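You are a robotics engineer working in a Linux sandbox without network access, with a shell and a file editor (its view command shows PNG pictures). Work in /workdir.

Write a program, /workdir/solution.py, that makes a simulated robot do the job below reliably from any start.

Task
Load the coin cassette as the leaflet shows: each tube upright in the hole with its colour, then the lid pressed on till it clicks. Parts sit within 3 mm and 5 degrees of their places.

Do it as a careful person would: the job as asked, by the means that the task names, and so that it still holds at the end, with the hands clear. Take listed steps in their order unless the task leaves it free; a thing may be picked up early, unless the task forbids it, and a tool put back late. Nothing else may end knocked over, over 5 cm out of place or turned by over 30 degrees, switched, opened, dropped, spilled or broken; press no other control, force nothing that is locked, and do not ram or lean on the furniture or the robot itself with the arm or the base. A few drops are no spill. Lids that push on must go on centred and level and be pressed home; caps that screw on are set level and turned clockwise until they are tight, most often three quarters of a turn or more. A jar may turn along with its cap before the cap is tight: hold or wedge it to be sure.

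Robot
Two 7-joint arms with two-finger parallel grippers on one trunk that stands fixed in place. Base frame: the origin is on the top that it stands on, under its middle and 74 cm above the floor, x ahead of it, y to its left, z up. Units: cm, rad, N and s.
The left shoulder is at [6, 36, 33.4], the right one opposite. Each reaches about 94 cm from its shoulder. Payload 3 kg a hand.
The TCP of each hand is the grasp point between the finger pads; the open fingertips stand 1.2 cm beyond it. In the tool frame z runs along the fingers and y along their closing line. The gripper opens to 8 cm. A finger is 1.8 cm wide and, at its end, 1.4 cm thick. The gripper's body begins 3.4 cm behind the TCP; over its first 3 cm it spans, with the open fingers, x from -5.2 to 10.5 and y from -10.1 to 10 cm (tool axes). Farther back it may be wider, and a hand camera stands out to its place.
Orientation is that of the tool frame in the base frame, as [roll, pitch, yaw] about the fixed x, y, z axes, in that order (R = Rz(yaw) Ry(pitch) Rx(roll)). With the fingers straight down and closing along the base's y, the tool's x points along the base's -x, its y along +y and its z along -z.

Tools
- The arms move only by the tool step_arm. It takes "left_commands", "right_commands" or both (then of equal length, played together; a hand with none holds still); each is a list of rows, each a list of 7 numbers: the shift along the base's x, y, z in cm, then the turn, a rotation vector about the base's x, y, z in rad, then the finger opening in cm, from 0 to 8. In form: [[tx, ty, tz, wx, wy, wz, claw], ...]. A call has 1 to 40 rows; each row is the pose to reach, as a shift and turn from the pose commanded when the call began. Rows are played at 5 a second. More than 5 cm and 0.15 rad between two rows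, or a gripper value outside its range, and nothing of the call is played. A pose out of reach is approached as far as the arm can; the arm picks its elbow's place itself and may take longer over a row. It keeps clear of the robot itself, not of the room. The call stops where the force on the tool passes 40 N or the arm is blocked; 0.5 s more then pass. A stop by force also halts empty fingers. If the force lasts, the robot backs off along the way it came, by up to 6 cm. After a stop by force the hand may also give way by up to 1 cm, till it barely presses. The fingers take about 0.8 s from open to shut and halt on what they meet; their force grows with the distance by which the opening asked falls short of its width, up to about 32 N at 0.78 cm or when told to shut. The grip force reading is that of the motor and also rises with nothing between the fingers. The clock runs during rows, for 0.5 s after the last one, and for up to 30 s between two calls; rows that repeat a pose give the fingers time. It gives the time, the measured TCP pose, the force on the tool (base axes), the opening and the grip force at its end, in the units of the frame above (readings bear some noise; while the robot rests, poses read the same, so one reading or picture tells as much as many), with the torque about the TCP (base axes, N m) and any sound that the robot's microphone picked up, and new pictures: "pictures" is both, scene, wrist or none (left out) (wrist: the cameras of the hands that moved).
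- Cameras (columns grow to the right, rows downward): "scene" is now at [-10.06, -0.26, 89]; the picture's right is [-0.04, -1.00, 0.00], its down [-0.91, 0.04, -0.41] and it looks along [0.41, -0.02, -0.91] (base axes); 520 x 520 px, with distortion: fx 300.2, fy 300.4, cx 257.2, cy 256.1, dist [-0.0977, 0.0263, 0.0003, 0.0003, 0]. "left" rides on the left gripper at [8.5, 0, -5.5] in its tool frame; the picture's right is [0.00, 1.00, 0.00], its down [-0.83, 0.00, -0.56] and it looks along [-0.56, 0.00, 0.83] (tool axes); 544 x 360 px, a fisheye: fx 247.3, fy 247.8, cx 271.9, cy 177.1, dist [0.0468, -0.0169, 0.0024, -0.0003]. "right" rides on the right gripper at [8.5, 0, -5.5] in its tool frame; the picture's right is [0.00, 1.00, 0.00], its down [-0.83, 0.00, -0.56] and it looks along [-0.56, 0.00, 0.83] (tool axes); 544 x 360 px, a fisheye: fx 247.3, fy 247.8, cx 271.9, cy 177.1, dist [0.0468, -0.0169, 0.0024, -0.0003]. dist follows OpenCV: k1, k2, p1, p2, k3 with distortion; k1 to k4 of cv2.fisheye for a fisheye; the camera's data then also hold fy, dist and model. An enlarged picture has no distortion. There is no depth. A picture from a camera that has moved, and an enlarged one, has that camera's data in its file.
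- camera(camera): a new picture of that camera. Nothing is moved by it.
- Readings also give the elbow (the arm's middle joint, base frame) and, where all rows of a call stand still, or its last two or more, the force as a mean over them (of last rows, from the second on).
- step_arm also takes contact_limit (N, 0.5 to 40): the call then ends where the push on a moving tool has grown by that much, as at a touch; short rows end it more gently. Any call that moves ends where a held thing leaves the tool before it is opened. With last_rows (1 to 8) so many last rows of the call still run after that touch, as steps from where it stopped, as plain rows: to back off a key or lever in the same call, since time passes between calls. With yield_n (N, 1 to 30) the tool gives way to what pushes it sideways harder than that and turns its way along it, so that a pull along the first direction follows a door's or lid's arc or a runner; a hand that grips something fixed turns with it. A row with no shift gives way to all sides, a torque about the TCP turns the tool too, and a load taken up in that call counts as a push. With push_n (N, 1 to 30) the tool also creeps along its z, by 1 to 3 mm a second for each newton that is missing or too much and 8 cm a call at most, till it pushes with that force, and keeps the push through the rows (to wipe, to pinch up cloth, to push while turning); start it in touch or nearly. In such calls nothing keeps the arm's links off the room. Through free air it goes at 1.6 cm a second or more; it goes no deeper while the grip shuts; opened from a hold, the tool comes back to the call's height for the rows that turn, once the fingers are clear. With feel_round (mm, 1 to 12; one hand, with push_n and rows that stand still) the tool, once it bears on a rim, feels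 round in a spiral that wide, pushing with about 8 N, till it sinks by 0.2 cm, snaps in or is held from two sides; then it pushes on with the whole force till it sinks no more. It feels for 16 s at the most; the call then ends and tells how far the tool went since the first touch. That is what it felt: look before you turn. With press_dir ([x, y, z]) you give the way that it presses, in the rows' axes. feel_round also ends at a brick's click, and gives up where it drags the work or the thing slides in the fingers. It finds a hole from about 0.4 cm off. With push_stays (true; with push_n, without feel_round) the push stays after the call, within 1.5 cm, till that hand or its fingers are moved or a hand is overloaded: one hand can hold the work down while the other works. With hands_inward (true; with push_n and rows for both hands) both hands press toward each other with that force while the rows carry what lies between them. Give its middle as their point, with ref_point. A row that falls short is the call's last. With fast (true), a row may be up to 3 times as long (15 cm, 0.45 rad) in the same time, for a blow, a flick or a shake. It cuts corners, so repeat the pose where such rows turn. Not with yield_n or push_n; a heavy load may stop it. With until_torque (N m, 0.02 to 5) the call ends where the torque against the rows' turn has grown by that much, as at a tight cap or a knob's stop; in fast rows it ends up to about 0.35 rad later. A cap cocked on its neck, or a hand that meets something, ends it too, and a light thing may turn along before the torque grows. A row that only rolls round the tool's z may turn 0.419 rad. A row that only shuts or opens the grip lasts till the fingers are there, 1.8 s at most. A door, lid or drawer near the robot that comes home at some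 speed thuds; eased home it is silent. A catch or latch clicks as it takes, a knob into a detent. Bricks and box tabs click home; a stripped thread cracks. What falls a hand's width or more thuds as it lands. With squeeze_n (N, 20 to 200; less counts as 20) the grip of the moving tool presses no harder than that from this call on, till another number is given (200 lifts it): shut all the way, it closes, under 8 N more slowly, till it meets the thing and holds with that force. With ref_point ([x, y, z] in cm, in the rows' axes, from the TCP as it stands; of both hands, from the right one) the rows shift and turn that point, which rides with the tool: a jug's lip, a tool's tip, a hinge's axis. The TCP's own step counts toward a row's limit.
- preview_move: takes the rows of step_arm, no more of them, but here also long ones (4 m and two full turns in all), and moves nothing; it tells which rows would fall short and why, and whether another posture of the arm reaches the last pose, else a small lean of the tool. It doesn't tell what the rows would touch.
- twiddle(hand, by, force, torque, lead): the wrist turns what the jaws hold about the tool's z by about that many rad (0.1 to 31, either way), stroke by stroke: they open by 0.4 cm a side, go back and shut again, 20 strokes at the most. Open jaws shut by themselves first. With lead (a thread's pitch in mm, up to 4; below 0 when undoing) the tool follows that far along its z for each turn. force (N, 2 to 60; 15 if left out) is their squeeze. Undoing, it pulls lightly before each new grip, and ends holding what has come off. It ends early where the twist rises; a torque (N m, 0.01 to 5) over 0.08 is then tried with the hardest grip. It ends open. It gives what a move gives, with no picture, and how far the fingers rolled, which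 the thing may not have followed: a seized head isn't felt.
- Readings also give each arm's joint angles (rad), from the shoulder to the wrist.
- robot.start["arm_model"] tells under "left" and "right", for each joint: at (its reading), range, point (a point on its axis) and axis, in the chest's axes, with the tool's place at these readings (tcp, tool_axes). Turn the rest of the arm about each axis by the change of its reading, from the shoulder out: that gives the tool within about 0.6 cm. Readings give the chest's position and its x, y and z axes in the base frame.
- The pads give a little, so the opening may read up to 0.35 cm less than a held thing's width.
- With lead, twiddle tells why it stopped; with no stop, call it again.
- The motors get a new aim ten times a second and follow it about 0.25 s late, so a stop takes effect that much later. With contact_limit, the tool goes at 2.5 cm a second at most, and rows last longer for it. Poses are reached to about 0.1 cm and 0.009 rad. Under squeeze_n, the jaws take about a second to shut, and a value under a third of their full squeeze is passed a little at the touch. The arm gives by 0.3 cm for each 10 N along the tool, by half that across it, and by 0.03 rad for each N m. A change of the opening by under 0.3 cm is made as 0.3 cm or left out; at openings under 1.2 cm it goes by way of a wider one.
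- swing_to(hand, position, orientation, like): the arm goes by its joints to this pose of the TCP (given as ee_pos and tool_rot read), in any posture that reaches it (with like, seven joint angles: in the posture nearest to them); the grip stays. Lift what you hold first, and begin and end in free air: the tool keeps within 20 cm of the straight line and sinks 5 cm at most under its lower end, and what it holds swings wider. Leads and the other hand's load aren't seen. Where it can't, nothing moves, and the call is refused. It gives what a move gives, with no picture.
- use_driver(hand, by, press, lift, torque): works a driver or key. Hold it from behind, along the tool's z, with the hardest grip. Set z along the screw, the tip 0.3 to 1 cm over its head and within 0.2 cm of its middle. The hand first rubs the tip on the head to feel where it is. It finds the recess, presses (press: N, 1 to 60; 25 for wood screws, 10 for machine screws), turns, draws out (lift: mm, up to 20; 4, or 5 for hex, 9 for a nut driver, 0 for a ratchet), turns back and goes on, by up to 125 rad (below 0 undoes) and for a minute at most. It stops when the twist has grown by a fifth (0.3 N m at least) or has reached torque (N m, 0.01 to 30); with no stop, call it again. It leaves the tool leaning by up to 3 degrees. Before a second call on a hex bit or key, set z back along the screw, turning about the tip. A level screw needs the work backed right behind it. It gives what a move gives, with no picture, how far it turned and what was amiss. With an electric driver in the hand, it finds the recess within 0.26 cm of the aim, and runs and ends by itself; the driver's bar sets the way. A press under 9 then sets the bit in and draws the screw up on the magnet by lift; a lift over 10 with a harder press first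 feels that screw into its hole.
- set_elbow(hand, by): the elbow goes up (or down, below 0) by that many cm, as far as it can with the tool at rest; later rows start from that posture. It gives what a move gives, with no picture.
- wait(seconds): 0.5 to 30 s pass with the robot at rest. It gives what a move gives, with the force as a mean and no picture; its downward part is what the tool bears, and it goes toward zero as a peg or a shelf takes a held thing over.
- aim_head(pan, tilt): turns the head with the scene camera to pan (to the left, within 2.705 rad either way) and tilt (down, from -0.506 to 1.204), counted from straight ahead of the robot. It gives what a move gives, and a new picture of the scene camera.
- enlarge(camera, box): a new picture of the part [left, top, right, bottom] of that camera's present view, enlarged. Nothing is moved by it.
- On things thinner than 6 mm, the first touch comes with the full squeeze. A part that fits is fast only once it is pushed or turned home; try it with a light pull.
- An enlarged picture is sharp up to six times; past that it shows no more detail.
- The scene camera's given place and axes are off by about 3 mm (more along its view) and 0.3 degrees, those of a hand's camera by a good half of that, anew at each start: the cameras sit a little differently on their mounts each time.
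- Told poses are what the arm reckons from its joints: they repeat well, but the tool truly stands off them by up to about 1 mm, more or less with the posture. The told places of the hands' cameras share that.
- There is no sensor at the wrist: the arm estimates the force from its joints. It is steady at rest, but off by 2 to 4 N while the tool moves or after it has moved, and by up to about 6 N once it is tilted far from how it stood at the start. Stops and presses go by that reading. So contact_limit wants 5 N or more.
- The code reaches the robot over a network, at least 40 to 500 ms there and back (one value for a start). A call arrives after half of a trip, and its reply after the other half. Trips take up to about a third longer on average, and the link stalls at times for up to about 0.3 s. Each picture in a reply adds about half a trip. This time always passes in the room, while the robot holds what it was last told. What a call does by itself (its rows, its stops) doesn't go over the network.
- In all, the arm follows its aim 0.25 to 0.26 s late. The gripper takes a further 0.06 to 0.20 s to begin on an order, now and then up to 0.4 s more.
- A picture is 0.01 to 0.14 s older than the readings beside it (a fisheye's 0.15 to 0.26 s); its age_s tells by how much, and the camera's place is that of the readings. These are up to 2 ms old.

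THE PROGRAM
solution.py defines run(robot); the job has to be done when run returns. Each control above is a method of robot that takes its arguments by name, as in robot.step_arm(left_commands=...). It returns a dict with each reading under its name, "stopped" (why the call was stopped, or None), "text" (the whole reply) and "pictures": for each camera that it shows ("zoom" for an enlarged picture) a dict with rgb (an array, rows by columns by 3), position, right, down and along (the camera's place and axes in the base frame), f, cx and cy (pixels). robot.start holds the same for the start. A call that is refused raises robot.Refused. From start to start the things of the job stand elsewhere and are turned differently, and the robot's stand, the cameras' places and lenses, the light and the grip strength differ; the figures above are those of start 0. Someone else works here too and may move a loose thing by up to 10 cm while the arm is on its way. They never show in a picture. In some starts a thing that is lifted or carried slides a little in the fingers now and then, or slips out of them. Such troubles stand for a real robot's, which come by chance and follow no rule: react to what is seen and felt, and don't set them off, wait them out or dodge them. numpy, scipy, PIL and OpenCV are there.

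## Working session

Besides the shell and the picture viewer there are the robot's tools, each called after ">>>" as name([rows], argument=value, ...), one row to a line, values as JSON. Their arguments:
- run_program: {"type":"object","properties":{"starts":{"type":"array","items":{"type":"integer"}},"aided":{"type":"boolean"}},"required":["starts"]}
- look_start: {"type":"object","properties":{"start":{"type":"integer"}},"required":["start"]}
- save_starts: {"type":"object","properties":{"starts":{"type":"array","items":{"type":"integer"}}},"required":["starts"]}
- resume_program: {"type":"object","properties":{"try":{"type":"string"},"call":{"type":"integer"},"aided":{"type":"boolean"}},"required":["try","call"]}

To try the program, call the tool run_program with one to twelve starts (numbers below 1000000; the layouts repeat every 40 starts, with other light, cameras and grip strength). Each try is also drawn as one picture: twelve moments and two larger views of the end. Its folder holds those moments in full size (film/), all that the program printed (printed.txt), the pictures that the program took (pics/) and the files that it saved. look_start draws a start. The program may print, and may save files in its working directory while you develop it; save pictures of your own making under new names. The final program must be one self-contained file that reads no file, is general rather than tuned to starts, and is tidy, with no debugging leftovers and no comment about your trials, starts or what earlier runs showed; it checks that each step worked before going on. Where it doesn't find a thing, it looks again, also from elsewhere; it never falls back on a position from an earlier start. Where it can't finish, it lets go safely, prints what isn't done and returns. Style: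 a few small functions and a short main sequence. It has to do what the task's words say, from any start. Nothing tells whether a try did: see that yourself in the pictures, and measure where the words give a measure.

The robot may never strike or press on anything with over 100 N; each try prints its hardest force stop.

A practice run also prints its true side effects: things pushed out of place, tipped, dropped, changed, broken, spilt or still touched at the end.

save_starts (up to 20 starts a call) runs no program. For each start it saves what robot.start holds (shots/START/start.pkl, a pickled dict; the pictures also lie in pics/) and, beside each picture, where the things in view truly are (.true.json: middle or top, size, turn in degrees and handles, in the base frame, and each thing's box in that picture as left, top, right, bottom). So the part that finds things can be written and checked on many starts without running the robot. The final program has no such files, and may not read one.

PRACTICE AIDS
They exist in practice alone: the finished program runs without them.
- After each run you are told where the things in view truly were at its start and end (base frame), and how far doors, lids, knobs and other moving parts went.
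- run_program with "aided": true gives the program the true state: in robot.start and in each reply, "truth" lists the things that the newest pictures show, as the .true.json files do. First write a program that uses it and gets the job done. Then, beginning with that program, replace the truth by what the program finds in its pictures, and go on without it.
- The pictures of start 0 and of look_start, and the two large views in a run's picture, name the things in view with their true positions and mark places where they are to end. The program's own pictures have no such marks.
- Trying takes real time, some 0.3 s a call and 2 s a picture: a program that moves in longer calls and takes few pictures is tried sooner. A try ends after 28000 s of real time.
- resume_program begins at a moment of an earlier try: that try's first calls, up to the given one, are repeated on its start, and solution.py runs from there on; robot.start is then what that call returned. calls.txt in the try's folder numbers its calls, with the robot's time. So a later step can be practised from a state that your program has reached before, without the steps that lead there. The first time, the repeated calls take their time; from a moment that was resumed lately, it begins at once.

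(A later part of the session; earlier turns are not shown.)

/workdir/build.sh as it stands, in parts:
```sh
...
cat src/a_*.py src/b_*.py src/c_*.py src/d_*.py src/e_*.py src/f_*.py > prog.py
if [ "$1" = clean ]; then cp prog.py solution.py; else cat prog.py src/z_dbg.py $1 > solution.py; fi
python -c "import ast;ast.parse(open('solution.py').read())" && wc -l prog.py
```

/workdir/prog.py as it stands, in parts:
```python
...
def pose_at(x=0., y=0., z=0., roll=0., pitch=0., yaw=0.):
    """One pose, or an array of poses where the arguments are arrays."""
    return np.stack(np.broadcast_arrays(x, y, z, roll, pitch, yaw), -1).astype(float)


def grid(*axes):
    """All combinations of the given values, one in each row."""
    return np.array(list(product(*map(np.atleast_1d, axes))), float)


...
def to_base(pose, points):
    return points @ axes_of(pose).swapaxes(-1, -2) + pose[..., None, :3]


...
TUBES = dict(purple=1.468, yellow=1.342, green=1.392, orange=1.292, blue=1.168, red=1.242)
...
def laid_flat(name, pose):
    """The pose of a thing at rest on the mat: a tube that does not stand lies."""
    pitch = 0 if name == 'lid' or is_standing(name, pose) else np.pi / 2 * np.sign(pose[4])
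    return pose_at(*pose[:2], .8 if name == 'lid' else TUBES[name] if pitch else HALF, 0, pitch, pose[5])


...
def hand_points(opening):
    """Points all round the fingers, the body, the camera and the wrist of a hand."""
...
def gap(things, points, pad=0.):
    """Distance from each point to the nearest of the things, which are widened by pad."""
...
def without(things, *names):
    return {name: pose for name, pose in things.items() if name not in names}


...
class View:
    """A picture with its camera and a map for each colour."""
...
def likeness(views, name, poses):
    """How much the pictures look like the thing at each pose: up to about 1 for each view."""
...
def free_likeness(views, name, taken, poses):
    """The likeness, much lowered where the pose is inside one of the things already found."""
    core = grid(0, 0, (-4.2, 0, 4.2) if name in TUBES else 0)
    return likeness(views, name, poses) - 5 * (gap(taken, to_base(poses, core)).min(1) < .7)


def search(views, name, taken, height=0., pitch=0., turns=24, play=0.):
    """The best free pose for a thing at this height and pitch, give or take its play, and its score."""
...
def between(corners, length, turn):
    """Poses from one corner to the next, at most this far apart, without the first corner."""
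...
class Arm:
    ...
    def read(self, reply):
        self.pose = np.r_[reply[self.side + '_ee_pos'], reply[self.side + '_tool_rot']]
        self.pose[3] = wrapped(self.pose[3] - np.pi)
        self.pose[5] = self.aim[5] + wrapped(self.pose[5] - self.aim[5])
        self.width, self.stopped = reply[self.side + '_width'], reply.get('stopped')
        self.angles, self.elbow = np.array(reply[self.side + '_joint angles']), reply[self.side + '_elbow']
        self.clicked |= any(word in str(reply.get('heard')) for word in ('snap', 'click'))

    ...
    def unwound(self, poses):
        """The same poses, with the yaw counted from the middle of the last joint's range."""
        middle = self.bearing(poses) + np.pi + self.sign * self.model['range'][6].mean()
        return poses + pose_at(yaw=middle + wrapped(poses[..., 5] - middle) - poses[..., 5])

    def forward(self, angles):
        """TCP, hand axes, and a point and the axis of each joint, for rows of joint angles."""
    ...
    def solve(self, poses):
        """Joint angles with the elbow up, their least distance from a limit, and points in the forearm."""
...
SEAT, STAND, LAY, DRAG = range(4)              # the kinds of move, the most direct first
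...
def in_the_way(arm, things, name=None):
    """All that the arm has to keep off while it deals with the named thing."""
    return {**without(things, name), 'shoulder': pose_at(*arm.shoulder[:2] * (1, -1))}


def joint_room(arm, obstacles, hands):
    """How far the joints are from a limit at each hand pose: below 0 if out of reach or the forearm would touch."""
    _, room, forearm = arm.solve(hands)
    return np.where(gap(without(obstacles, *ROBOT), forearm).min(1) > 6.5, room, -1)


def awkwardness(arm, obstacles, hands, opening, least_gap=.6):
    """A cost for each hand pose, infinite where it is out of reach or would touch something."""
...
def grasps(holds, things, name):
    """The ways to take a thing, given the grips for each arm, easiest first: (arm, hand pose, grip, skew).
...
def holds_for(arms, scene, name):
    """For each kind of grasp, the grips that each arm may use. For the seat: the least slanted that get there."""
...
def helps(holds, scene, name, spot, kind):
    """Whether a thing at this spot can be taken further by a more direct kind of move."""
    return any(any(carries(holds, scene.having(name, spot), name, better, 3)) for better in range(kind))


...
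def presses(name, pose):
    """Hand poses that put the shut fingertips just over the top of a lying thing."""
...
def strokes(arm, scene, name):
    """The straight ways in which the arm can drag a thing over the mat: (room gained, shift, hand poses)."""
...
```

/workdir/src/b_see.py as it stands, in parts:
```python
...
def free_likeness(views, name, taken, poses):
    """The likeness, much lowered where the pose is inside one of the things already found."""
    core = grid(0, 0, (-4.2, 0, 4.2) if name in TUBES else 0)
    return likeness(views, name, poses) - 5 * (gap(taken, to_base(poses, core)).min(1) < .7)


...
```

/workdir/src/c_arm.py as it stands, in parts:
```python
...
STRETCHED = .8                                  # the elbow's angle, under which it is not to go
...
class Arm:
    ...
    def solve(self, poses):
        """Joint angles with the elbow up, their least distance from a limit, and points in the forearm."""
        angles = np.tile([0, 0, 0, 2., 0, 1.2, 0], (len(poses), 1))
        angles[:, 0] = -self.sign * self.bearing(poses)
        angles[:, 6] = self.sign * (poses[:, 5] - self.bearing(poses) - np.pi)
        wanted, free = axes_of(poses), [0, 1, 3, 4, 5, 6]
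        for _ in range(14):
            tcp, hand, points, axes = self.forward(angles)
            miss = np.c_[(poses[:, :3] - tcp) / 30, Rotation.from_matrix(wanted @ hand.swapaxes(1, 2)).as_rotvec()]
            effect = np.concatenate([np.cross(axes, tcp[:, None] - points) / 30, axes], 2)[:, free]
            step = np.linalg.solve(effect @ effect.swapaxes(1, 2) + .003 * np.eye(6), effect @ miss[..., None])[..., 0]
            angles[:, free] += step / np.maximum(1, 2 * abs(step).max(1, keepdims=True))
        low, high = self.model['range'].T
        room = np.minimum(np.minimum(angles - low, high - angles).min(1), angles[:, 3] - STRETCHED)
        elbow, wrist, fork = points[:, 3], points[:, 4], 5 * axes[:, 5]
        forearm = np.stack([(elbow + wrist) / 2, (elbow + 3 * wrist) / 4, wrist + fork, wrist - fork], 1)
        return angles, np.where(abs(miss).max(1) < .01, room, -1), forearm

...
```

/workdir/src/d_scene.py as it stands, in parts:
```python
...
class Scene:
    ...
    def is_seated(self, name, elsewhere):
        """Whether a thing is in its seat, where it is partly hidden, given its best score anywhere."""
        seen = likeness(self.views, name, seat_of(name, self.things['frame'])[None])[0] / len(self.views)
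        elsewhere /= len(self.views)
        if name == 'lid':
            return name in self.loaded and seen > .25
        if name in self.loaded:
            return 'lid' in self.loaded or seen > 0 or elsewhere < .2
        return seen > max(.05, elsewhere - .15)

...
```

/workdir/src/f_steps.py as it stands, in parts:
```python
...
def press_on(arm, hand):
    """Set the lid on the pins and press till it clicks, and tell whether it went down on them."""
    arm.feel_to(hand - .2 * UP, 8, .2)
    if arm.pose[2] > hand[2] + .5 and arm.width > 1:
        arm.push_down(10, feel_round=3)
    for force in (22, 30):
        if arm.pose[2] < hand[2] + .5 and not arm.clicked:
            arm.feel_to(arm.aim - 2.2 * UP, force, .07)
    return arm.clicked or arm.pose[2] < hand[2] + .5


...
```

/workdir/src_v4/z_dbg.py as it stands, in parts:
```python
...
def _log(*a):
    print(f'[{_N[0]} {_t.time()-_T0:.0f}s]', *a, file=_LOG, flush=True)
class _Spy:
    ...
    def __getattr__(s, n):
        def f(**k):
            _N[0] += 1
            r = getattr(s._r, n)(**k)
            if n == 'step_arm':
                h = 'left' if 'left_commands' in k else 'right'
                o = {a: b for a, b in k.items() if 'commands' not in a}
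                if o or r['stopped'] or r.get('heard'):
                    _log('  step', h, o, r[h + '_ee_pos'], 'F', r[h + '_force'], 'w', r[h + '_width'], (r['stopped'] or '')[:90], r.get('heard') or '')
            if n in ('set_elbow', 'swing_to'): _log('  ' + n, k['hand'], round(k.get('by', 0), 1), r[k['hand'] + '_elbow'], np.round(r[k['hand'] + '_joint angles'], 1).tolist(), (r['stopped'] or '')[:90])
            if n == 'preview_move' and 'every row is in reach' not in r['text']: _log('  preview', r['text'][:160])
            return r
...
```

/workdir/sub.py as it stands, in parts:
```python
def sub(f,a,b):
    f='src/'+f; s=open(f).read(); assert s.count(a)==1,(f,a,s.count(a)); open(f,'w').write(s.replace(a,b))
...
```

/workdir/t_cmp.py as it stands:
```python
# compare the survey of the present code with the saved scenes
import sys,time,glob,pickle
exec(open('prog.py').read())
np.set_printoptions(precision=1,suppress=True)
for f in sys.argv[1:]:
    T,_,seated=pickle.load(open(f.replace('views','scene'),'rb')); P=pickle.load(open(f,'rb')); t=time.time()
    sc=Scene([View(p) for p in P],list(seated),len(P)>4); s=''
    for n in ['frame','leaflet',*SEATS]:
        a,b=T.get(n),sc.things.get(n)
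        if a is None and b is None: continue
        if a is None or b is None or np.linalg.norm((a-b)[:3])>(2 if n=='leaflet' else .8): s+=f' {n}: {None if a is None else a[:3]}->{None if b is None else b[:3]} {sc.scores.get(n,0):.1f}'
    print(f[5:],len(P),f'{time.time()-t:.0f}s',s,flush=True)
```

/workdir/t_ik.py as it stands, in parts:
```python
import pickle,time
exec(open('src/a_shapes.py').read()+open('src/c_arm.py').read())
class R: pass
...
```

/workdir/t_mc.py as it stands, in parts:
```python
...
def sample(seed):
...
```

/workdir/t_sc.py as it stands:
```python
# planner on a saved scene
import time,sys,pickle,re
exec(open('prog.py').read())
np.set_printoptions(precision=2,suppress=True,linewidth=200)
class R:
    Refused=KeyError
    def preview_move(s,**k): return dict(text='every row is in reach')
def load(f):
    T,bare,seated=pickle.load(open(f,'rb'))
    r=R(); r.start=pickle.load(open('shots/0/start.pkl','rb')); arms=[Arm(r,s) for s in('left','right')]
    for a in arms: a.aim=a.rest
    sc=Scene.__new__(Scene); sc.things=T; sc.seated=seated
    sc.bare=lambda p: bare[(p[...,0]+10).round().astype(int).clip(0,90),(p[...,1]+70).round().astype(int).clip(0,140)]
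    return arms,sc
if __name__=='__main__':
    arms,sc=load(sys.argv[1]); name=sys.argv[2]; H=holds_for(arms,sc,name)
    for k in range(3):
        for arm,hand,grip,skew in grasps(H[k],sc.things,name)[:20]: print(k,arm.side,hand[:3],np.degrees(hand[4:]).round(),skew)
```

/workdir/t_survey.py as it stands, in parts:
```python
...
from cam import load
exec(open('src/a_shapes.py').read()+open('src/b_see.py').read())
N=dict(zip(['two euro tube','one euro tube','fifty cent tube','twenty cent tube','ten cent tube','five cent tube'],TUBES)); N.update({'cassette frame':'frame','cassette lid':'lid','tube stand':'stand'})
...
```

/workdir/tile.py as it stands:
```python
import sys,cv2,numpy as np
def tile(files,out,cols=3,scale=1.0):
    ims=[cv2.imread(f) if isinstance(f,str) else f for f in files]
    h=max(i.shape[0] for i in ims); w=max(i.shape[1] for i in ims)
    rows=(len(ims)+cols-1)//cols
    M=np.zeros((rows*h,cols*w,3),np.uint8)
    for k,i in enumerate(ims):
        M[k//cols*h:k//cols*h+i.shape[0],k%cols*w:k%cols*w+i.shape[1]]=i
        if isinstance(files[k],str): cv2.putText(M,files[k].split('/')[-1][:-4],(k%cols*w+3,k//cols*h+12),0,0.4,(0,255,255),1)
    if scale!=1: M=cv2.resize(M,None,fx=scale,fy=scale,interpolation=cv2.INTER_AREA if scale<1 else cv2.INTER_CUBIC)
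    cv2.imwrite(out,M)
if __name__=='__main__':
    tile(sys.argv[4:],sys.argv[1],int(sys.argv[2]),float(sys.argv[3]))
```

View /workdir/v/a.png

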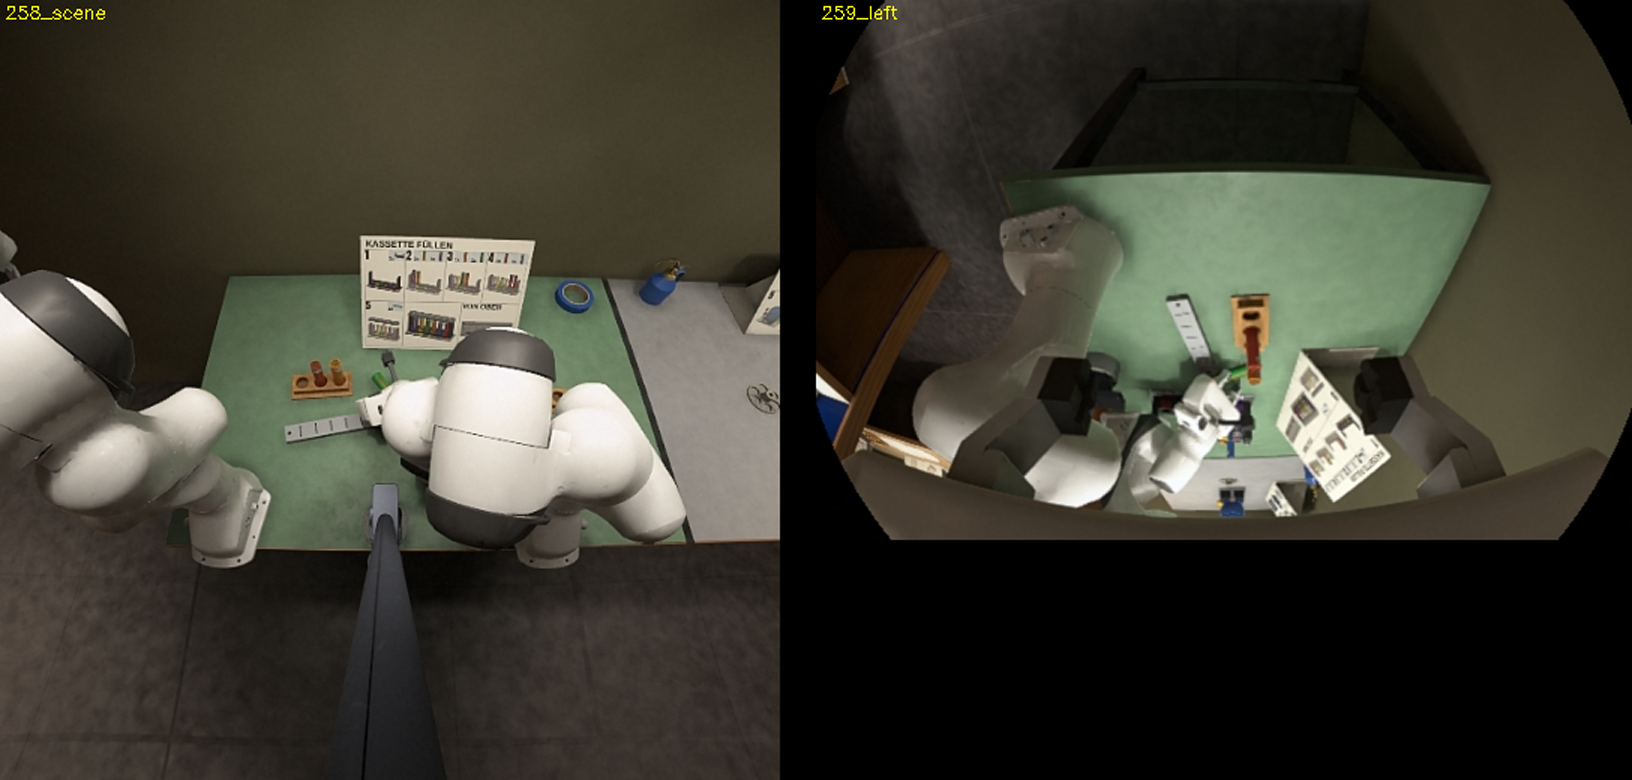

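```bash
cd /workdir && export OMP_NUM_THREADS=1 && cat > e.py <<'E'
from sub import *
sub('b_see.py',"""    core = grid(0, 0, (-4.2, 0, 4.2) if name in TUBES else 0)
""","""    core = grid((-7, 0, 7), (-2.5, 2.5), 0) if name == 'stand' else grid(0, 0, (-4.2, 0, 4.2) if name in TUBES else 0)
""")
sub('d_scene.py',"return name in self.loaded and seen > .25","return name in self.loaded and seen > elsewhere - .3")
sub('f_steps.py',"for force in (22, 30):","for force in (22, 32):")
sub('c_arm.py',"""        room = np.minimum(np.minimum(angles - low, high - angles).min(1), angles[:, 3] - STRETCHED)
""","""        no_flip = np.maximum(1.4 - abs(angles[:, 4]), angles[:, 5] - .45)   # a straight wrist may bend the other way
        room = np.c_[angles - low, high - angles, angles[:, 3] - STRETCHED, no_flip].min(1)
""")
sub('z_dbg.py',"""            if n in ('set_elbow',""","""            for l in (r.get('text') or '').split('\\n'):
                if 'leant' in l or 'touch' in l and n != 'preview_move': _log('  LEANT', n, l[:150])
            if n in ('set_elbow',""")
E
python e.py; ./build.sh; cat lg.sh; cat t_mc.py; timeout 100 python t_cmp.py runs/032_start47/views_244.pkl runs/026_start7/views_1088.pkl
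```

```text
1219 prog.py
#!/bin/sh
# short view of logs: repeated lines are folded
for d in "$@"; do echo "== $d"; grep -v -e '  carry' -e "  set_elbow" -e 'SURVEY' -e '  vote' $d/log.txt | grep -v "contact_limit': [0-9]*}.*  $" | grep -v "contact_limit': 6}" | sed -E 's/ hand would fall short: row [0-9, ]*\(row [0-9]*: the arm / /; s/; (another|no clear).*//; s/stopped in row [0-9]* \([a-z]* hand\)://; s/; the commanded.*//; s/ [0-9]+s\]/]/; s/ +/ /g' | awk '/ fit/{ n=split($0,a,"col "); split($0,b," q \\["); if (a[2]+0>0.4 && b[2]+0>0.55) next } /PLAN/{ sub(/there.*grip/,"grip") } / preview/{k=$3 $4 $5 $6 $7 $8; if (k==last){c++; next} last=k} !/ preview/{last=""} {if(c){print "   +" c " more"; c=0} print}' | cut -c1-${W:-150}; done
from t_plan import *
def sample(seed):
    rng=np.random.default_rng(seed); st=int(rng.choice(sorted(C))); arms,sc=setup(st); names=list(SEATS); k=rng.integers(7); n=names[k]
    if any(x not in sc.things for x in names): return sample(seed+100000)
    for m in names[:k]: sc.things[m]=seat_of(m,sc.things['frame']); sc.seated.append(m)
    look=to_base(sc.things['frame'],(SEATS[n]-(0,8,0))[None])[0]
    for _ in range(1000):
        u=min(1,rng.random()*1.3); p=sc.things[n][:2]*(1-u)+look[:2]*u+rng.normal(size=2)*(3 if n=='lid' else 7)
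        yaw=rng.random()*6.28 if n!='lid' else sc.things[n][5]+u*wrapped(sc.things['frame'][5]-sc.things[n][5],np.pi)+rng.normal()*.2
        pose=laid_flat(n,pose_at(*p,0,0,np.pi/2,yaw)); o=to_base(pose,hull(n))
        if gap(without(sc.things,n,'table'),o).min()>-.05 and p[0]>0: sc.things[n]=pose; return st,arms,sc,n
if __name__=='__main__':
    for seed in (range(int(sys.argv[1]),int(sys.argv[2])) if len(sys.argv)==3 and int(sys.argv[2])-int(sys.argv[1])>5 else map(int,sys.argv[1:])):
        st,arms,sc,n=sample(seed); T=time.time(); loc=to_local(sc.things['frame'],sc.things[n][None,:3])[0]; a=np.degrees(wrapped(sc.things[n][5]-sc.things['frame'][5],np.pi))
        print(seed,st,f'({loc[0]:.0f},{loc[1]:.0f},{a:.0f}d)',solve_one(arms,sc,n),f'{time.time()-T:.0f}s',flush=True)
032_start47/views_244.pkl 8 63s 
026_start7/views_1088.pkl 4 20s  frame: [51.9 -3.5  0. ]->[ 24.5 -16.9   0. ] 3.2 purple: [ 51.1 -13.    6.5]->[ 33.9 -18.4   6.5] inf yellow: [51.2 -9.2  6.5]->[ 30.1 -17.9   6.5] inf green: [51.4 -5.4  6.5]->[ 26.4 -17.5   6.5] inf orange: [51.6 -1.6  6.5]->[ 22.6 -17.1   6.5] inf blue: [51.7  2.2  6.5]->[ 18.8 -16.7   6.5] inf red: [51.9  6.   6.5]->[ 15.  -16.2   6.5] inf lid: [ 24.3 -14.6   0.8]->[67.8  6.6  0.8] 1.1
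```

```bash
cd /workdir && export OMP_NUM_THREADS=1; (timeout 3000 python t_mc.py 0 60 > v/m0.txt 2>&1 &  timeout 3000 python t_mc.py 60 120 > v/m1.txt 2>&1; wait); cat v/m0.txt v/m1.txt | grep -c .; grep '\*\*' v/m0.txt v/m1.txt
```

```text
Still running in the background as job /tmp/bash_jobs.1000/9931b2067cf6 (pid 5061).
```

```bash
cd /workdir && export OMP_NUM_THREADS=1; cat > tmp.py <<'E'
import glob,pickle,re
exec(open('prog.py').read())
np.set_printoptions(precision=2,suppress=True)
V=[View(p) for p in pickle.load(open('runs/032_start47/views_244.pkl','rb'))]
T,_,seated=pickle.load(open('runs/032_start47/scene_244.pkl','rb'))
p=pose_at(33.7,-.4,1.39,0,np.pi/2,np.radians(215))
print([round(float(likeness([v],'green',p[None])[0]),2) for v in V])
F={k:T[k] for k in ('leaflet','frame','tape','stand 1')}
s=search(V,'stand',F); print(s); F['stand 2']=s[0]
print(free_likeness(V,'green',F,p[None]), search(V,'green',F,1.39,np.pi/2))
E
python tmp.py
```

```text
[0.75, 0.75, 0.4, 0.66, 0.58, 0.16, 0.51, 0.55]
(array([ 31.37, -40.06,   0.  ,   0.  ,   0.  ,   1.5 ]), np.float64(2.1028239463921636))
[4.35] (array([33.65, -0.33,  1.39,  0.  ,  1.57,  3.76]), np.float64(4.379019127110951))
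```

```bash
cd /workdir && cat /tmp/bash_jobs.1000/9931b2067cf6/stdout; cat mcview.py | head -30
```

```text
120
v/m0.txt:39 29 (-8,9,1d) **orange FAIL [40.9 -4.8  1.9]  36s
v/m0.txt:42 2 (-8,7,3d) **red FAIL [43.5 10.8  4.9]  11s
v/m0.txt:45 27 (12,-6,-10d) **blue FAIL [ 23.8 -26.4   4.5]  7s
v/m1.txt:70 19 (22,-4,-14d) **green FAIL [ 22.3 -29.8   4.5]  21s
v/m1.txt:77 1 (11,9,36d) **red FAIL [ 46.6 -22.3   2. ]  23s
v/m1.txt:115 18 (9,-8,4d) **blue FAIL [46.  -1.   1.4]  10s
from t_mc import *
import top as TP
from tile import tile
ims=[]
for seed in map(int,sys.argv[1:]):
    st,arms,sc,n=sample(seed); p=sc.things[n]; im=TP.top(sc.things,None,'',[to_base(p,hull(n))]); im=cv2.copyMakeBorder(im,100,100,100,100,cv2.BORDER_CONSTANT,value=(255,255,255))
    u,v=int((70-p[1])*4)+100,int((80-p[0])*4)+100; im=im[v-100:v+100,u-100:u+100].copy(); cv2.putText(im,str(seed),(4,16),0,.6,(0,0,200)); cv2.rectangle(im,(0,0),(199,199),0); ims.append(im)
tile(ims,'v/a.png',8)
```

```bash
cd /workdir && export OMP_NUM_THREADS=1; python mcview.py 39 42 45 70 77 115 && python -c "
import cv2;i=cv2.imread('v/a.png');cv2.imwrite('v/a.png',cv2.resize(i[:,:1200],None,fx=1.5,fy=1.5))"; cat t_why.py; cat t_why2.py
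```

```text
from t_plan import *
np.set_printoptions(precision=2,suppress=True,linewidth=200)
def blame(obst,pts,pad): return {k:round(float(g),1) for k in obst if (g:=gap({k:obst[k]},pts,pad).min())<0}
def why(st,n,flip=False,at=None,gone=()):
    arms,sc=setup(st,flip)
    for m in list(SEATS)[:list(SEATS).index(n)]: sc.things[m]=seat_of(m,sc.things['frame']); sc.seated.append(m)
    for m in gone: del sc.things[m]
    if at is not None: sc.things[n]=at
    print('==',st,n,sc.things[n])
    for k,g in enumerate(grips_for(n)):
        G=grasps(arms,sc.things,n,g); print('  kind',k,len(G))
        for a,h,gr in G[:3]:
            th=route(a,in_the_way(a,sc.things,None),a.rest,over(h),hand_points(opening_for(n)),18); ends=ways_to_spot(a,sc,n,gr,h) if k else ways_to_seat(a,sc,n,gr)
            print('     ',a.side,h,gr[[0,2,4]],bool(th),len(ends),bool(way_on(a,sc,n,gr,ends,[h])), '' if th else (a.solve(np.array([h,over(h),np.r_[h[:2],18,h[3:]],np.r_[h[:2],24,h[3:]]]))[1],blame(in_the_way(a,sc.things,None),to_base(np.r_[h[:2],18,h[3:]],hand_points(5)),.5)))
    for a in arms:
        for turn in (0,np.pi):
            h=hand_for(a.unwound(seat_of(n,sc.things['frame'])+pose_at(yaw=turn))[None],grips_for(n)[0][0])
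            an,room,_=a.solve(h); print('  seat',a.side,h[0],room,an[0],blame(without(in_the_way(a,sc.things,n),'frame'),to_base(h,hand_points(5.3)),.6))
if __name__=='__main__':
    why(5,'purple',at=pose_at(45,15,HALF)); why(7,'red'); why(7,'lid'); why(14,'purple'); why(24,'yellow',gone=('red','orange')); why(25,'green',gone=('blue',))
from t_mc import *
def why(arms,scene,name):
    holds=holds_for(arms,scene,name); s=f'{name} seat {[a.side[0] for a in holds[0]]} {[len(grasps(holds[k],scene.things,name)) for k in range(3)]}'
    pose, others = scene.things[name], without(scene.things, name, 'table')
    outline = to_base(pose, hull(name))
    stances = off_the_table(grid(0, 0, (0, 2.3), 0, np.arange(-1.05, .8, .35), np.arange(12) * np.pi / 6))
    for heading in pose[5] + np.arange(4) * np.pi / 2:
        way = pose_at(np.cos(heading), np.sin(heading)); reach = (outline - pose[:3]) @ way[:3]
        st=np.arange(0,22,3); g=np.array([gap(others, outline + d*way[:3]).min() for d in st]); free=st[np.minimum.accumulate(g)>-.8].max(); s+=f' | {way[:2]} free {free} hand'
        for arm in arms:
            hands = arm.unwound(stances + pose * (1, 1, 0, 0, 0, 0) + (reach.min() - 2.7) * way)
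            c=np.cumsum([awkwardness(arm, in_the_way(arm, scene.things, name), hands + d*way, 0) for d in st],0); s+=f' {int(3*np.isfinite(c).any(1).sum()-3)}'
    print(s,flush=True)
for seed in map(int,sys.argv[1:]):
    st,arms,sc,n=sample(seed); print(seed,end=' '); why(arms,sc,n)
```

View /workdir/v/a.png

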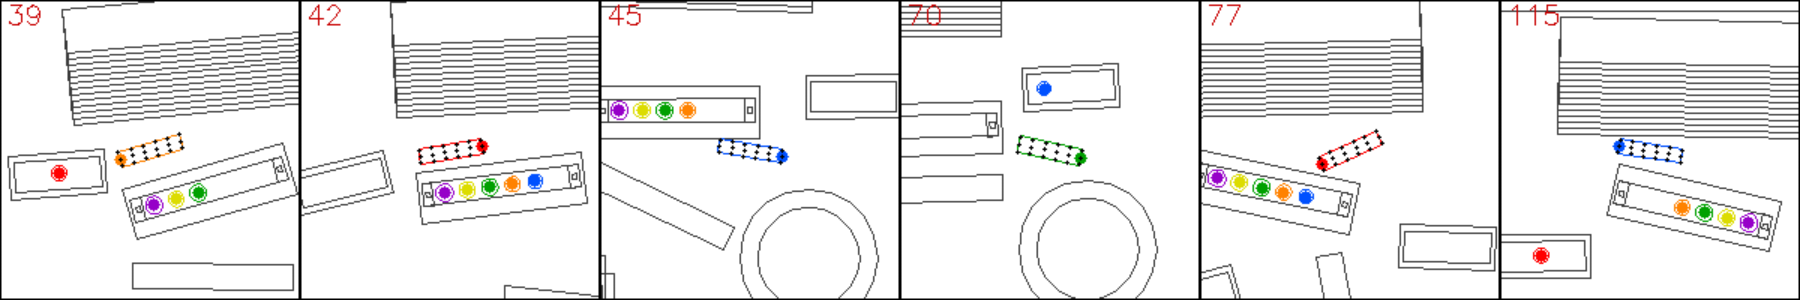

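```bash
cd /workdir && export OMP_NUM_THREADS=1; cat > t_why3.py <<'E'
from t_mc import *
from collections import Counter
for seed in map(int,sys.argv[1:]):
    st,arms,sc,n=sample(seed); H=holds_for(arms,sc,n); pose=sc.things[n]
    print('==',seed,n,pose,[len(grasps(H[k],sc.things,n)) for k in range(3)])
    for arm in arms:
        obs={**in_the_way(arm, sc.things, n), 'margin': pose_at()}; S=arm.unwound(presses(n,pose)); c=awkwardness(arm,obs,S,0)
        room=arm.solve(S)[1]; jr=joint_room(arm,obs,S); g=gap(obs,to_base(S,hand_points(0))).min(1); g2=gap(without(obs,'table'),to_base(S,hand_points(0))).min(1)
        k=np.where(jr>.04,g2,-9).argmax(); hp=hand_points(0); P=to_base(S[k],hp)
        print('  ',arm.side,len(S),'reach',(room>.04).sum(),'forearm',(jr>.04).sum(),'ok',(c<np.inf).sum(),'best gap %.1f'%g2[k],S[k],{m:(round(float(gap({m:v},P).min()),1),hp[gap({m:v},P).argmin()].round(1).tolist()) for m,v in obs.items() if gap({m:v},P).min()<1 and m!='table'})
        print('     ',[(round(float(a),1),b[:2].round().tolist(),helps(H,sc,n,laid_flat(n,pose+b),DRAG)) for a,b,_ in strokes(arm,sc,n)])
E
timeout 550 python t_why3.py 39 42 45 70 77 115
```

```text
== 39 orange [40.9 -4.8  1.3  0.   1.6  1.9] [0, 0, 0]
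   left 942 reach 726 forearm 650 ok 5 best gap 0.9 [40.1 -0.4  4.4  0.  -0.2  0.8] {'leaflet': (0.9, [10.9, -2.2, 3.8]), 'frame': (0.9, [-5.2, 2.2, 8.5]), 'purple': (0.9, [-5.2, 2.2, 8.5])}
      [(-0.4, [-1.0, 2.0], False), (-1.0, [-1.0, 5.0], False), (-1.7, [-2.0, 7.0], False), (0.0, [1.0, -2.0], False)]
   right 942 reach 714 forearm 658 ok 5 best gap 0.9 [40.1 -0.4  4.4  0.  -0.2  7.1] {'leaflet': (0.9, [10.9, -2.2, 3.8]), 'frame': (0.9, [-5.2, 2.2, 8.5]), 'purple': (0.9, [-5.2, 2.2, 8.5])}
      [(-0.4, [-1.0, 2.0], False), (-1.0, [-1.0, 5.0], False), (-1.7, [-2.0, 7.0], False), (0.0, [1.0, -2.0], False)]
== 42 red [43.5 10.8  1.2  0.   1.6  4.9] [0, 0, 0]
   left 938 reach 691 forearm 647 ok 3 best gap 0.4 [43.7  8.7  4.4  0.  -0.5  3.4] {'leaflet': (0.6, [-5.0, 0.0, 28.5]), 'yellow': (0.4, [9.1, -2.2, 3.8]), 'green': (0.4, [9.1, 2.2, 3.8])}
      []
   right 938 reach 708 forearm 659 ok 3 best gap 0.4 [44.   6.7  4.4  0.  -0.5  2.9] {'leaflet': (0.6, [-4.5, -2.2, 25.5]), 'yellow': (0.4, [9.1, 0.7, 3.8]), 'green': (0.6, [9.1, 2.2, 3.8])}
      []
== 45 blue [ 23.8 -26.4   1.2   0.    1.6   4.5] [0, 0, 0]
   left 938 reach 691 forearm 427 ok 17 best gap 1.5 [ 24.1 -22.    4.1   0.   -1.   -0.5] {}
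      [(-0.5, [0.0, 2.0], False)]
   right 938 reach 228 forearm 228 ok 2 best gap 1.5 [ 24.1 -22.    4.1   0.   -1.    5.8] {}
      []
== 70 green [ 22.3 -29.8   1.4   0.    1.6   4.5] [0, 0, 0]
   left 938 reach 659 forearm 254 ok 6 best gap 0.8 [ 21.6 -33.8   4.7   0.   -0.8   3.9] {'blue': (0.8, [-2.5, 3.7, 11.3])}
      [(0.4, [-1.0, -2.0], False)]
   right 938 reach 151 forearm 151 ok 5 best gap 0.8 [ 21.6 -33.8   4.7   0.   -0.8   3.9] {'blue': (0.8, [-2.5, 3.7, 11.3])}
      [(0.4, [-1.0, -2.0], False), (0.4, [-1.0, -5.0], False), (0.1, [-2.0, -7.0], False), (0.1, [-2.0, -10.0], False), (0.4, [-3.0, -12.0], True), (1.0, [-3.0, -15.0], True), (2.0, [-4.0, -17.0], True), (3.1, [-4.0, -20.0], True)]
== 77 red [ 46.6 -22.3   1.2   0.    1.6   2. ] [0, 0, 0]
   left 938 reach 609 forearm 569 ok 30 best gap 2.6 [ 48.9 -26.    4.3   0.    0.2   3.4] {}
      [(-0.4, [-1.0, 2.0], False), (-0.0, [1.0, -2.0], False), (-0.4, [2.0, -5.0], False), (-1.2, [3.0, -7.0], False)]
   right 938 reach 674 forearm 639 ok 26 best gap 2.6 [ 48.9 -26.    4.3   0.    0.2   3.4] {}
      [(-0.4, [-1.0, 2.0], False), (-0.0, [1.0, -2.0], False), (-0.4, [2.0, -5.0], False), (-1.2, [3.0, -7.0], False)]
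== 115 blue [46.  -1.   1.2  0.   1.6  1.4] [0, 0, 0]
   left 940 reach 722 forearm 628 ok 3 best gap 1.0 [46.3 -3.3  4.1  0.   0.2  2.9] {}
      []
   right 940 reach 724 forearm 609 ok 3 best gap 1.0 [46.3 -3.3  4.1  0.   0.2  2.9] {}
      []
```

>>> run_program(starts=[87,45,94,64,53,48])

```text
start 87: the program ran to its end; ended at 821 s after 468 calls; force stops 0; side effects: none; picture: runs/036_start87/film.png
truly, at the start (base frame, cm): cassette frame middle [23.9, -17.6, 6.4], turned 174.0 degrees; two euro tube middle [19.4, -32.9, 5.3], turned 74.0 degrees; one euro tube middle [41.1, -5.3, 5.3], turned -164.0 degrees; fifty cent tube middle [41.9, -38.3, 5.3], turned -111.0 degrees; twenty cent tube middle [35.8, 12.1, 6.0], turned -58.0 degrees; ten cent tube middle [31.9, -35.3, 6.0], turned -104.0 degrees; five cent tube middle [35.5, 16.8, 6.0], turned -69.0 degrees; cassette lid middle [24.0, 11.6, 0.8], turned 101.0 degrees; leaflet middle [56.3, -14.8, 13.3], turned -91.0 degrees; tube stand middle [35.5, 16.8, 1.4], turned -86.0 degrees; tube stand middle [31.5, -40.1, 1.4], turned -95.0 degrees; masking tape middle [65.8, -58.0, 1.3], turned -90.0 degrees
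truly, at the end (base frame, cm): cassette frame middle [23.9, -17.6, 6.4], turned 174.0 degrees; two euro tube middle [33.3, -19.1, 6.5], turned 75.0 degrees; one euro tube middle [29.5, -18.6, 6.5], turned 163.0 degrees; fifty cent tube middle [25.7, -18.2, 6.5], turned -150.0 degrees; twenty cent tube middle [22.0, -17.8, 6.5], turned -163.0 degrees; ten cent tube middle [18.1, -17.4, 6.5], turned -32.0 degrees; five cent tube middle [14.4, -17.0, 6.5], turned 83.0 degrees; cassette lid middle [23.9, -18.0, 12.7], turned 174.0 degrees
stopped in row 5 (right hand): the held thing left the tool; the commanded pose is now the measured one
done

start 45: the program ran to its end; ended at 1365 s after 1066 calls; force stops 0; side effects: pressed on wally- with the arm or base; picture: runs/036_start45/film.png
truly, at the start (base frame, cm): cassette frame middle [25.2, -14.5, 6.4], turned 68.0 degrees; two euro tube middle [1.1, -16.0, 5.3], turned -53.0 degrees; one euro tube middle [28.1, 17.2, 5.3], turned 91.0 degrees; fifty cent tube middle [33.0, -33.3, 5.3], turned 180.0 degrees; twenty cent tube middle [10.8, 6.9, 6.0], turned -71.0 degrees; ten cent tube middle [22.4, -34.2, 6.0], turned -99.0 degrees; five cent tube middle [11.6, 11.7, 6.0], turned -82.0 degrees; cassette lid middle [10.3, -13.0, 0.8], turned -82.0 degrees; leaflet middle [47.5, -19.4, 13.3], turned -88.0 degrees; tube stand middle [22.4, -39.0, 1.4], turned -90.0 degrees
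truly, at the end (base frame, cm): cassette frame middle [25.2, -14.5, 6.4], turned 68.0 degrees; two euro tube middle [21.2, -23.2, 6.5], turned -47.0 degrees; one euro tube middle [22.7, -19.6, 6.5], turned 136.0 degrees; fifty cent tube middle [24.1, -16.1, 6.5], turned -140.0 degrees; twenty cent tube middle [25.5, -12.6, 6.5], turned -57.0 degrees; ten cent tube middle [27.0, -9.1, 6.5], turned -37.0 degrees; five cent tube middle [28.4, -5.6, 6.5], turned 104.0 degrees; cassette lid middle [24.8, -14.4, 12.7], turned 68.0 degrees
done

start 94: the program ran to its end; ended at 792 s after 345 calls; force stops 0; side effects: none; picture: runs/036_start94/film.png
truly, at the start (base frame, cm): cassette frame middle [37.1, 9.6, 6.4], turned -97.0 degrees; two euro tube middle [26.6, -21.3, 1.4], turned 87.0 degrees; one euro tube middle [37.6, 48.5, 5.3], turned -116.0 degrees; fifty cent tube middle [13.0, -2.0, 5.3], turned 46.0 degrees; twenty cent tube middle [34.4, 31.5, 6.0], turned -59.0 degrees; ten cent tube middle [38.8, -12.3, 6.0], turned -103.0 degrees; five cent tube middle [34.1, 36.3, 6.0], turned -70.0 degrees; cassette lid middle [15.3, 15.9, 0.8], turned 33.0 degrees; leaflet middle [62.6, 3.9, 13.3], turned -90.0 degrees; tube stand middle [34.1, 36.3, 1.4], turned -87.0 degrees
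truly, at the end (base frame, cm): cassette frame middle [37.1, 9.6, 6.4], turned -97.0 degrees; two euro tube middle [38.7, 19.0, 6.5], turned -34.0 degrees; one euro tube middle [38.3, 15.2, 6.5], turned 60.0 degrees; fifty cent tube middle [37.8, 11.4, 6.5], turned 178.0 degrees; twenty cent tube middle [37.3, 7.7, 6.5], turned 119.0 degrees; ten cent tube middle [36.8, 3.9, 6.5], turned -105.0 degrees; five cent tube middle [36.3, 0.1, 6.5], turned 157.0 degrees; cassette lid middle [37.5, 9.6, 12.7], turned -97.0 degrees
done

start 64: the program ran to its end; ended at 978 s after 432 calls; force stops 0; side effects: none; picture: runs/036_start64/film.png
truly, at the start (base frame, cm): cassette frame middle [37.1, -7.3, 6.4], turned -92.0 degrees; two euro tube middle [47.2, -30.9, 5.3], turned 116.0 degrees; one euro tube middle [8.3, 11.3, 1.4], turned 63.0 degrees; fifty cent tube middle [47.5, -19.3, 5.3], turned 108.0 degrees; twenty cent tube middle [23.2, 2.2, 6.0], turned -57.0 degrees; ten cent tube middle [37.1, -26.9, 6.0], turned -88.0 degrees; five cent tube middle [22.7, 7.0, 6.0], turned -68.0 degrees; cassette lid middle [15.3, -15.0, 0.8], turned -141.0 degrees; leaflet middle [61.5, -10.3, 13.3], turned -90.0 degrees; tube stand middle [38.0, -31.6, 1.4], turned -79.0 degrees
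truly, at the end (base frame, cm): cassette frame middle [37.1, -7.3, 6.4], turned -92.0 degrees; two euro tube middle [37.9, 2.1, 6.5], turned -127.0 degrees; one euro tube middle [37.7, -1.6, 6.5], turned -58.0 degrees; fifty cent tube middle [37.6, -5.4, 6.5], turned -136.0 degrees; twenty cent tube middle [37.4, -9.2, 6.5], turned -72.0 degrees; ten cent tube middle [37.3, -13.0, 6.5], turned 54.0 degrees; five cent tube middle [37.2, -16.8, 6.5], turned 44.0 degrees; cassette lid middle [37.5, -7.3, 12.7], turned -92.0 degrees
stopped in row 20 (right hand): the held thing left the tool; the commanded pose is now the measured one
done

start 53: the program ran to its end; ended at 969 s after 389 calls; force stops 0; side effects: none; picture: runs/036_start53/film.png
truly, at the start (base frame, cm): cassette frame middle [41.2, -1.3, 6.4], turned -95.0 degrees; two euro tube middle [43.8, -30.0, 1.4], turned 118.0 degrees; one euro tube middle [19.4, 21.8, 5.3], turned 164.0 degrees; fifty cent tube middle [10.2, -23.9, 5.3], turned -122.0 degrees; twenty cent tube middle [39.1, 24.7, 6.0], turned -76.0 degrees; ten cent tube middle [31.0, -26.2, 6.0], turned -72.0 degrees; five cent tube middle [40.3, 29.4, 6.0], turned -87.0 degrees; cassette lid middle [20.6, -9.9, 0.8], turned -9.0 degrees; leaflet middle [60.3, -6.6, 13.3], turned -94.0 degrees; tube stand middle [40.3, 29.4, 1.4], turned -104.0 degrees
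truly, at the end (base frame, cm): cassette frame middle [41.2, -1.3, 6.4], turned -95.0 degrees; two euro tube middle [42.3, 8.1, 6.5], turned -143.0 degrees; one euro tube middle [42.1, 4.3, 6.5], turned 131.0 degrees; fifty cent tube middle [41.7, 0.5, 6.5], turned 138.0 degrees; twenty cent tube middle [41.4, -3.2, 6.5], turned -68.0 degrees; ten cent tube middle [41.1, -7.1, 6.5], turned -87.0 degrees; five cent tube middle [40.8, -10.9, 6.5], turned -107.0 degrees; cassette lid middle [41.6, -1.4, 12.7], turned 85.0 degrees
done

start 48: the program ran to its end; ended at 923 s after 414 calls; force stops 0; side effects: none; picture: runs/036_start48/film.png
truly, at the start (base frame, cm): cassette frame middle [34.9, -8.7, 6.4], turned -105.0 degrees; two euro tube middle [20.7, -30.8, 5.3], turned -123.0 degrees; one euro tube middle [39.4, 15.2, 5.3], turned 61.0 degrees; fifty cent tube middle [28.9, -49.5, 5.3], turned -149.0 degrees; twenty cent tube middle [14.2, -0.1, 6.0], turned -102.0 degrees; ten cent tube middle [41.4, -30.2, 6.0], turned -111.0 degrees; five cent tube middle [17.2, 3.6, 6.0], turned -113.0 degrees; cassette lid middle [7.5, -15.7, 0.8], turned 173.0 degrees; leaflet middle [57.2, -10.0, 13.3], turned -90.0 degrees; tube stand middle [40.4, -34.9, 1.4], turned -102.0 degrees
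truly, at the end (base frame, cm): cassette frame middle [34.9, -8.7, 6.4], turned -105.0 degrees; two euro tube middle [37.6, 0.4, 6.5], turned 80.0 degrees; one euro tube middle [36.7, -3.3, 6.5], turned 73.0 degrees; fifty cent tube middle [35.7, -7.0, 6.5], turned 70.0 degrees; twenty cent tube middle [34.8, -10.6, 6.5], turned -47.0 degrees; ten cent tube middle [33.8, -14.3, 6.5], turned 131.0 degrees; five cent tube middle [32.9, -18.0, 6.5], turned 173.0 degrees; cassette lid middle [35.3, -8.8, 12.7], turned 75.0 degrees
done
```

```bash
cd /workdir; grep -c LEANT runs/036*/log.txt; grep -v "preview\|vote" runs/036_start45/log.txt | sed 's/SURVEY.*wall/SURVEY wall/' | grep -B4 -A2 "LEANT\|blocked" | cut -c1-330 | head -70; grep -ho "wall [0-9.]*$" runs/0[23]*/log.txt | sort | uniq -c | sort -k3 -n | head -12
```

```text
runs/036_start45/log.txt:1
runs/036_start48/log.txt:0
runs/036_start53/log.txt:0
runs/036_start64/log.txt:0
runs/036_start87/log.txt:0
runs/036_start94/log.txt:0
[975 1994s]   fit frame [25.341, -14.604, 0.0, 0.0, 0.0, 1.178] -> [25.169, -14.543, -0.213, -0.002, 0.002, 1.181] q [0.73, 0.73, 0.73, 0.73, 0.73, 0.73, 0.73, 0.73, 0.73, 0.73] col 0.63
[976 1999s]   fit blue [0.0, 0.0, -3.05, 0.0, 0.0, 0.0] -> [-0.161, -0.035, -3.342, 0.001, -0.031, 0.0] q [0.77, 0.77, 0.77, 0.57] col 0.83
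[980 2008s]   step right {'contact_limit': 8} [26.9, -9.33, 9.88] F [0.4, -0.7, 0.3] w 2.31  
[988 2016s]   set_elbow right 20 [-12.99, -48.41, 56.9] [-2.8, 0.9, 2.3, 2.3, -0.5, 1.6, -1.9] 
[989 2018s]   LEANT swing_to the right wrist leant on something, up to 141 N
[989 2018s]   swing_to right 0 [7.69, -49.49, 63.11] [-2.1, 0.4, 1.8, 2.0, -0.6, 1.7, -1.6] stopped (right hand): the arm was blocked (hand on something outside); the commanded pose 
[990 2020s]   swing_to right 0 [1.23, -30.59, 65.29] [-0.9, -0.5, -0.0, 2.3, 0.1, 1.4, -2.5] 
[994 2042s] SURVEY wall 60.75
     14 wall 59.5
     15 wall 60.75
     48 wall 64.5
      1 wall 64.96249999999986
      1 wall 65.3499999999998
     30 wall 65.75
     68 wall 69.5
     37 wall 70.75
     30 wall 73.25
      1 wall 73.27499999999941
      1 wall 73.44999999999982
      1 wall 74.2625000000005
```

```bash
cd /workdir && export OMP_NUM_THREADS=1; cat > t_swing.py <<'E'
from t_sc import *
import glob
arms,sc=load('runs/032_start47/scene_211.pkl')
seen=Counter()
for f in sorted(glob.glob('runs/02[2-9]*/log.txt')+glob.glob('runs/03*/log.txt')):
    L=open(f).read().split('\n')
    for l,l2 in zip(L,L[1:]):
        m=re.search(r'set_elbow (\w+) .* (\[[^\]]*\]) *$',l)
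        if m and 'swing_to' in l2: seen[m.group(1),m.group(2)]+=1
        elif 'swing_to' in l2 and 'swing_to' not in l: seen['none','']+=1
print(seen['none',''])
def extent(a,way):
    Q=between(way,.05,.05); tcp,hand,P,_=a.forward(Q); pts=hand_points(8)@hand.swapaxes(1,2)+tcp[:,None]
    return 'x %.0f y %.0f z %.0f..%.0f elbow x %.0f'%(max(pts[...,0].max(),P[:,4,0].max()+7),abs(pts[...,1]).max(),pts[...,2].min(),pts[...,2].max(),P[:,3,0].min())
for (side,q),n in seen.most_common(22):
    if side=='none': continue
    a=arms[side=='right']; q=np.array(eval(q)); g=a.solve(a.rest[None])[0][0]
    s=''
    for b,q4,q6 in ((-1.2,1.9,1.5),):
        A=np.r_[q[0],0,b-q[0],q4,g[4],q6,g[6]]; B=np.r_[b,0,0,A[3:]]
        s+=' | '+extent(a,[q,A,B,g])
    print(n,side[0],q,'direct',extent(a,[q,g]),s)
print(g,a.forward(B[None])[0])
E
python t_swing.py
```

```text
4
28 l [-2.9  0.9  2.3  2.3 -0.5  1.6 -1.9] direct x 50 y 80 z 16..71 elbow x -13  | x 41 y 95 z 35..71 elbow x -12
25 r [-2.9  0.9  2.3  2.3 -0.5  1.6 -1.9] direct x 50 y 80 z 16..71 elbow x -13  | x 41 y 95 z 35..71 elbow x -12
25 r [-2.8  0.9  2.2  2.3 -0.5  1.6 -1.9] direct x 50 y 80 z 16..71 elbow x -11  | x 42 y 95 z 33..71 elbow x -11
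22 l [-2.8  0.9  2.2  2.3 -0.5  1.6 -1.9] direct x 50 y 80 z 16..71 elbow x -11  | x 42 y 95 z 33..71 elbow x -11
22 r [-2.8  0.9  2.3  2.3 -0.5  1.6 -1.9] direct x 52 y 79 z 16..71 elbow x -11  | x 44 y 95 z 34..71 elbow x -11
8 l [-2.8  0.9  2.3  2.3 -0.5  1.6 -1.9] direct x 52 y 79 z 16..71 elbow x -11  | x 44 y 95 z 34..71 elbow x -11
1 l [ 0.   0.3  0.8  3.  -0.4  0.   1.5] direct x 55 y 78 z 2..71 elbow x 2  | x 60 y 95 z 2..71 elbow x 2
1 l [-2.4  0.2  2.   1.9 -0.4  1.8 -3.5] direct x 61 y 78 z 31..71 elbow x 2  | x 60 y 95 z 36..71 elbow x 2
1 l [-2.2  0.7  2.7  2.4 -0.4  1.6 -3.5] direct x 62 y 78 z 17..71 elbow x 1  | x 60 y 95 z 29..71 elbow x 1
1 l [-1.1 -0.3  2.5  2.3  0.3  0.7 -2. ] direct x 62 y 78 z 12..71 elbow x 2  | x 69 y 95 z 13..71 elbow x 2
1 l [-1.6  0.2  1.5  2.  -1.   2.1 -2.4] direct x 67 y 78 z 30..71 elbow x 2  | x 67 y 95 z 30..71 elbow x 2
[-0.94 -0.47  0.    2.3   0.09  1.44 -2.53] [[25.95 82.41 38.2 ]]
```

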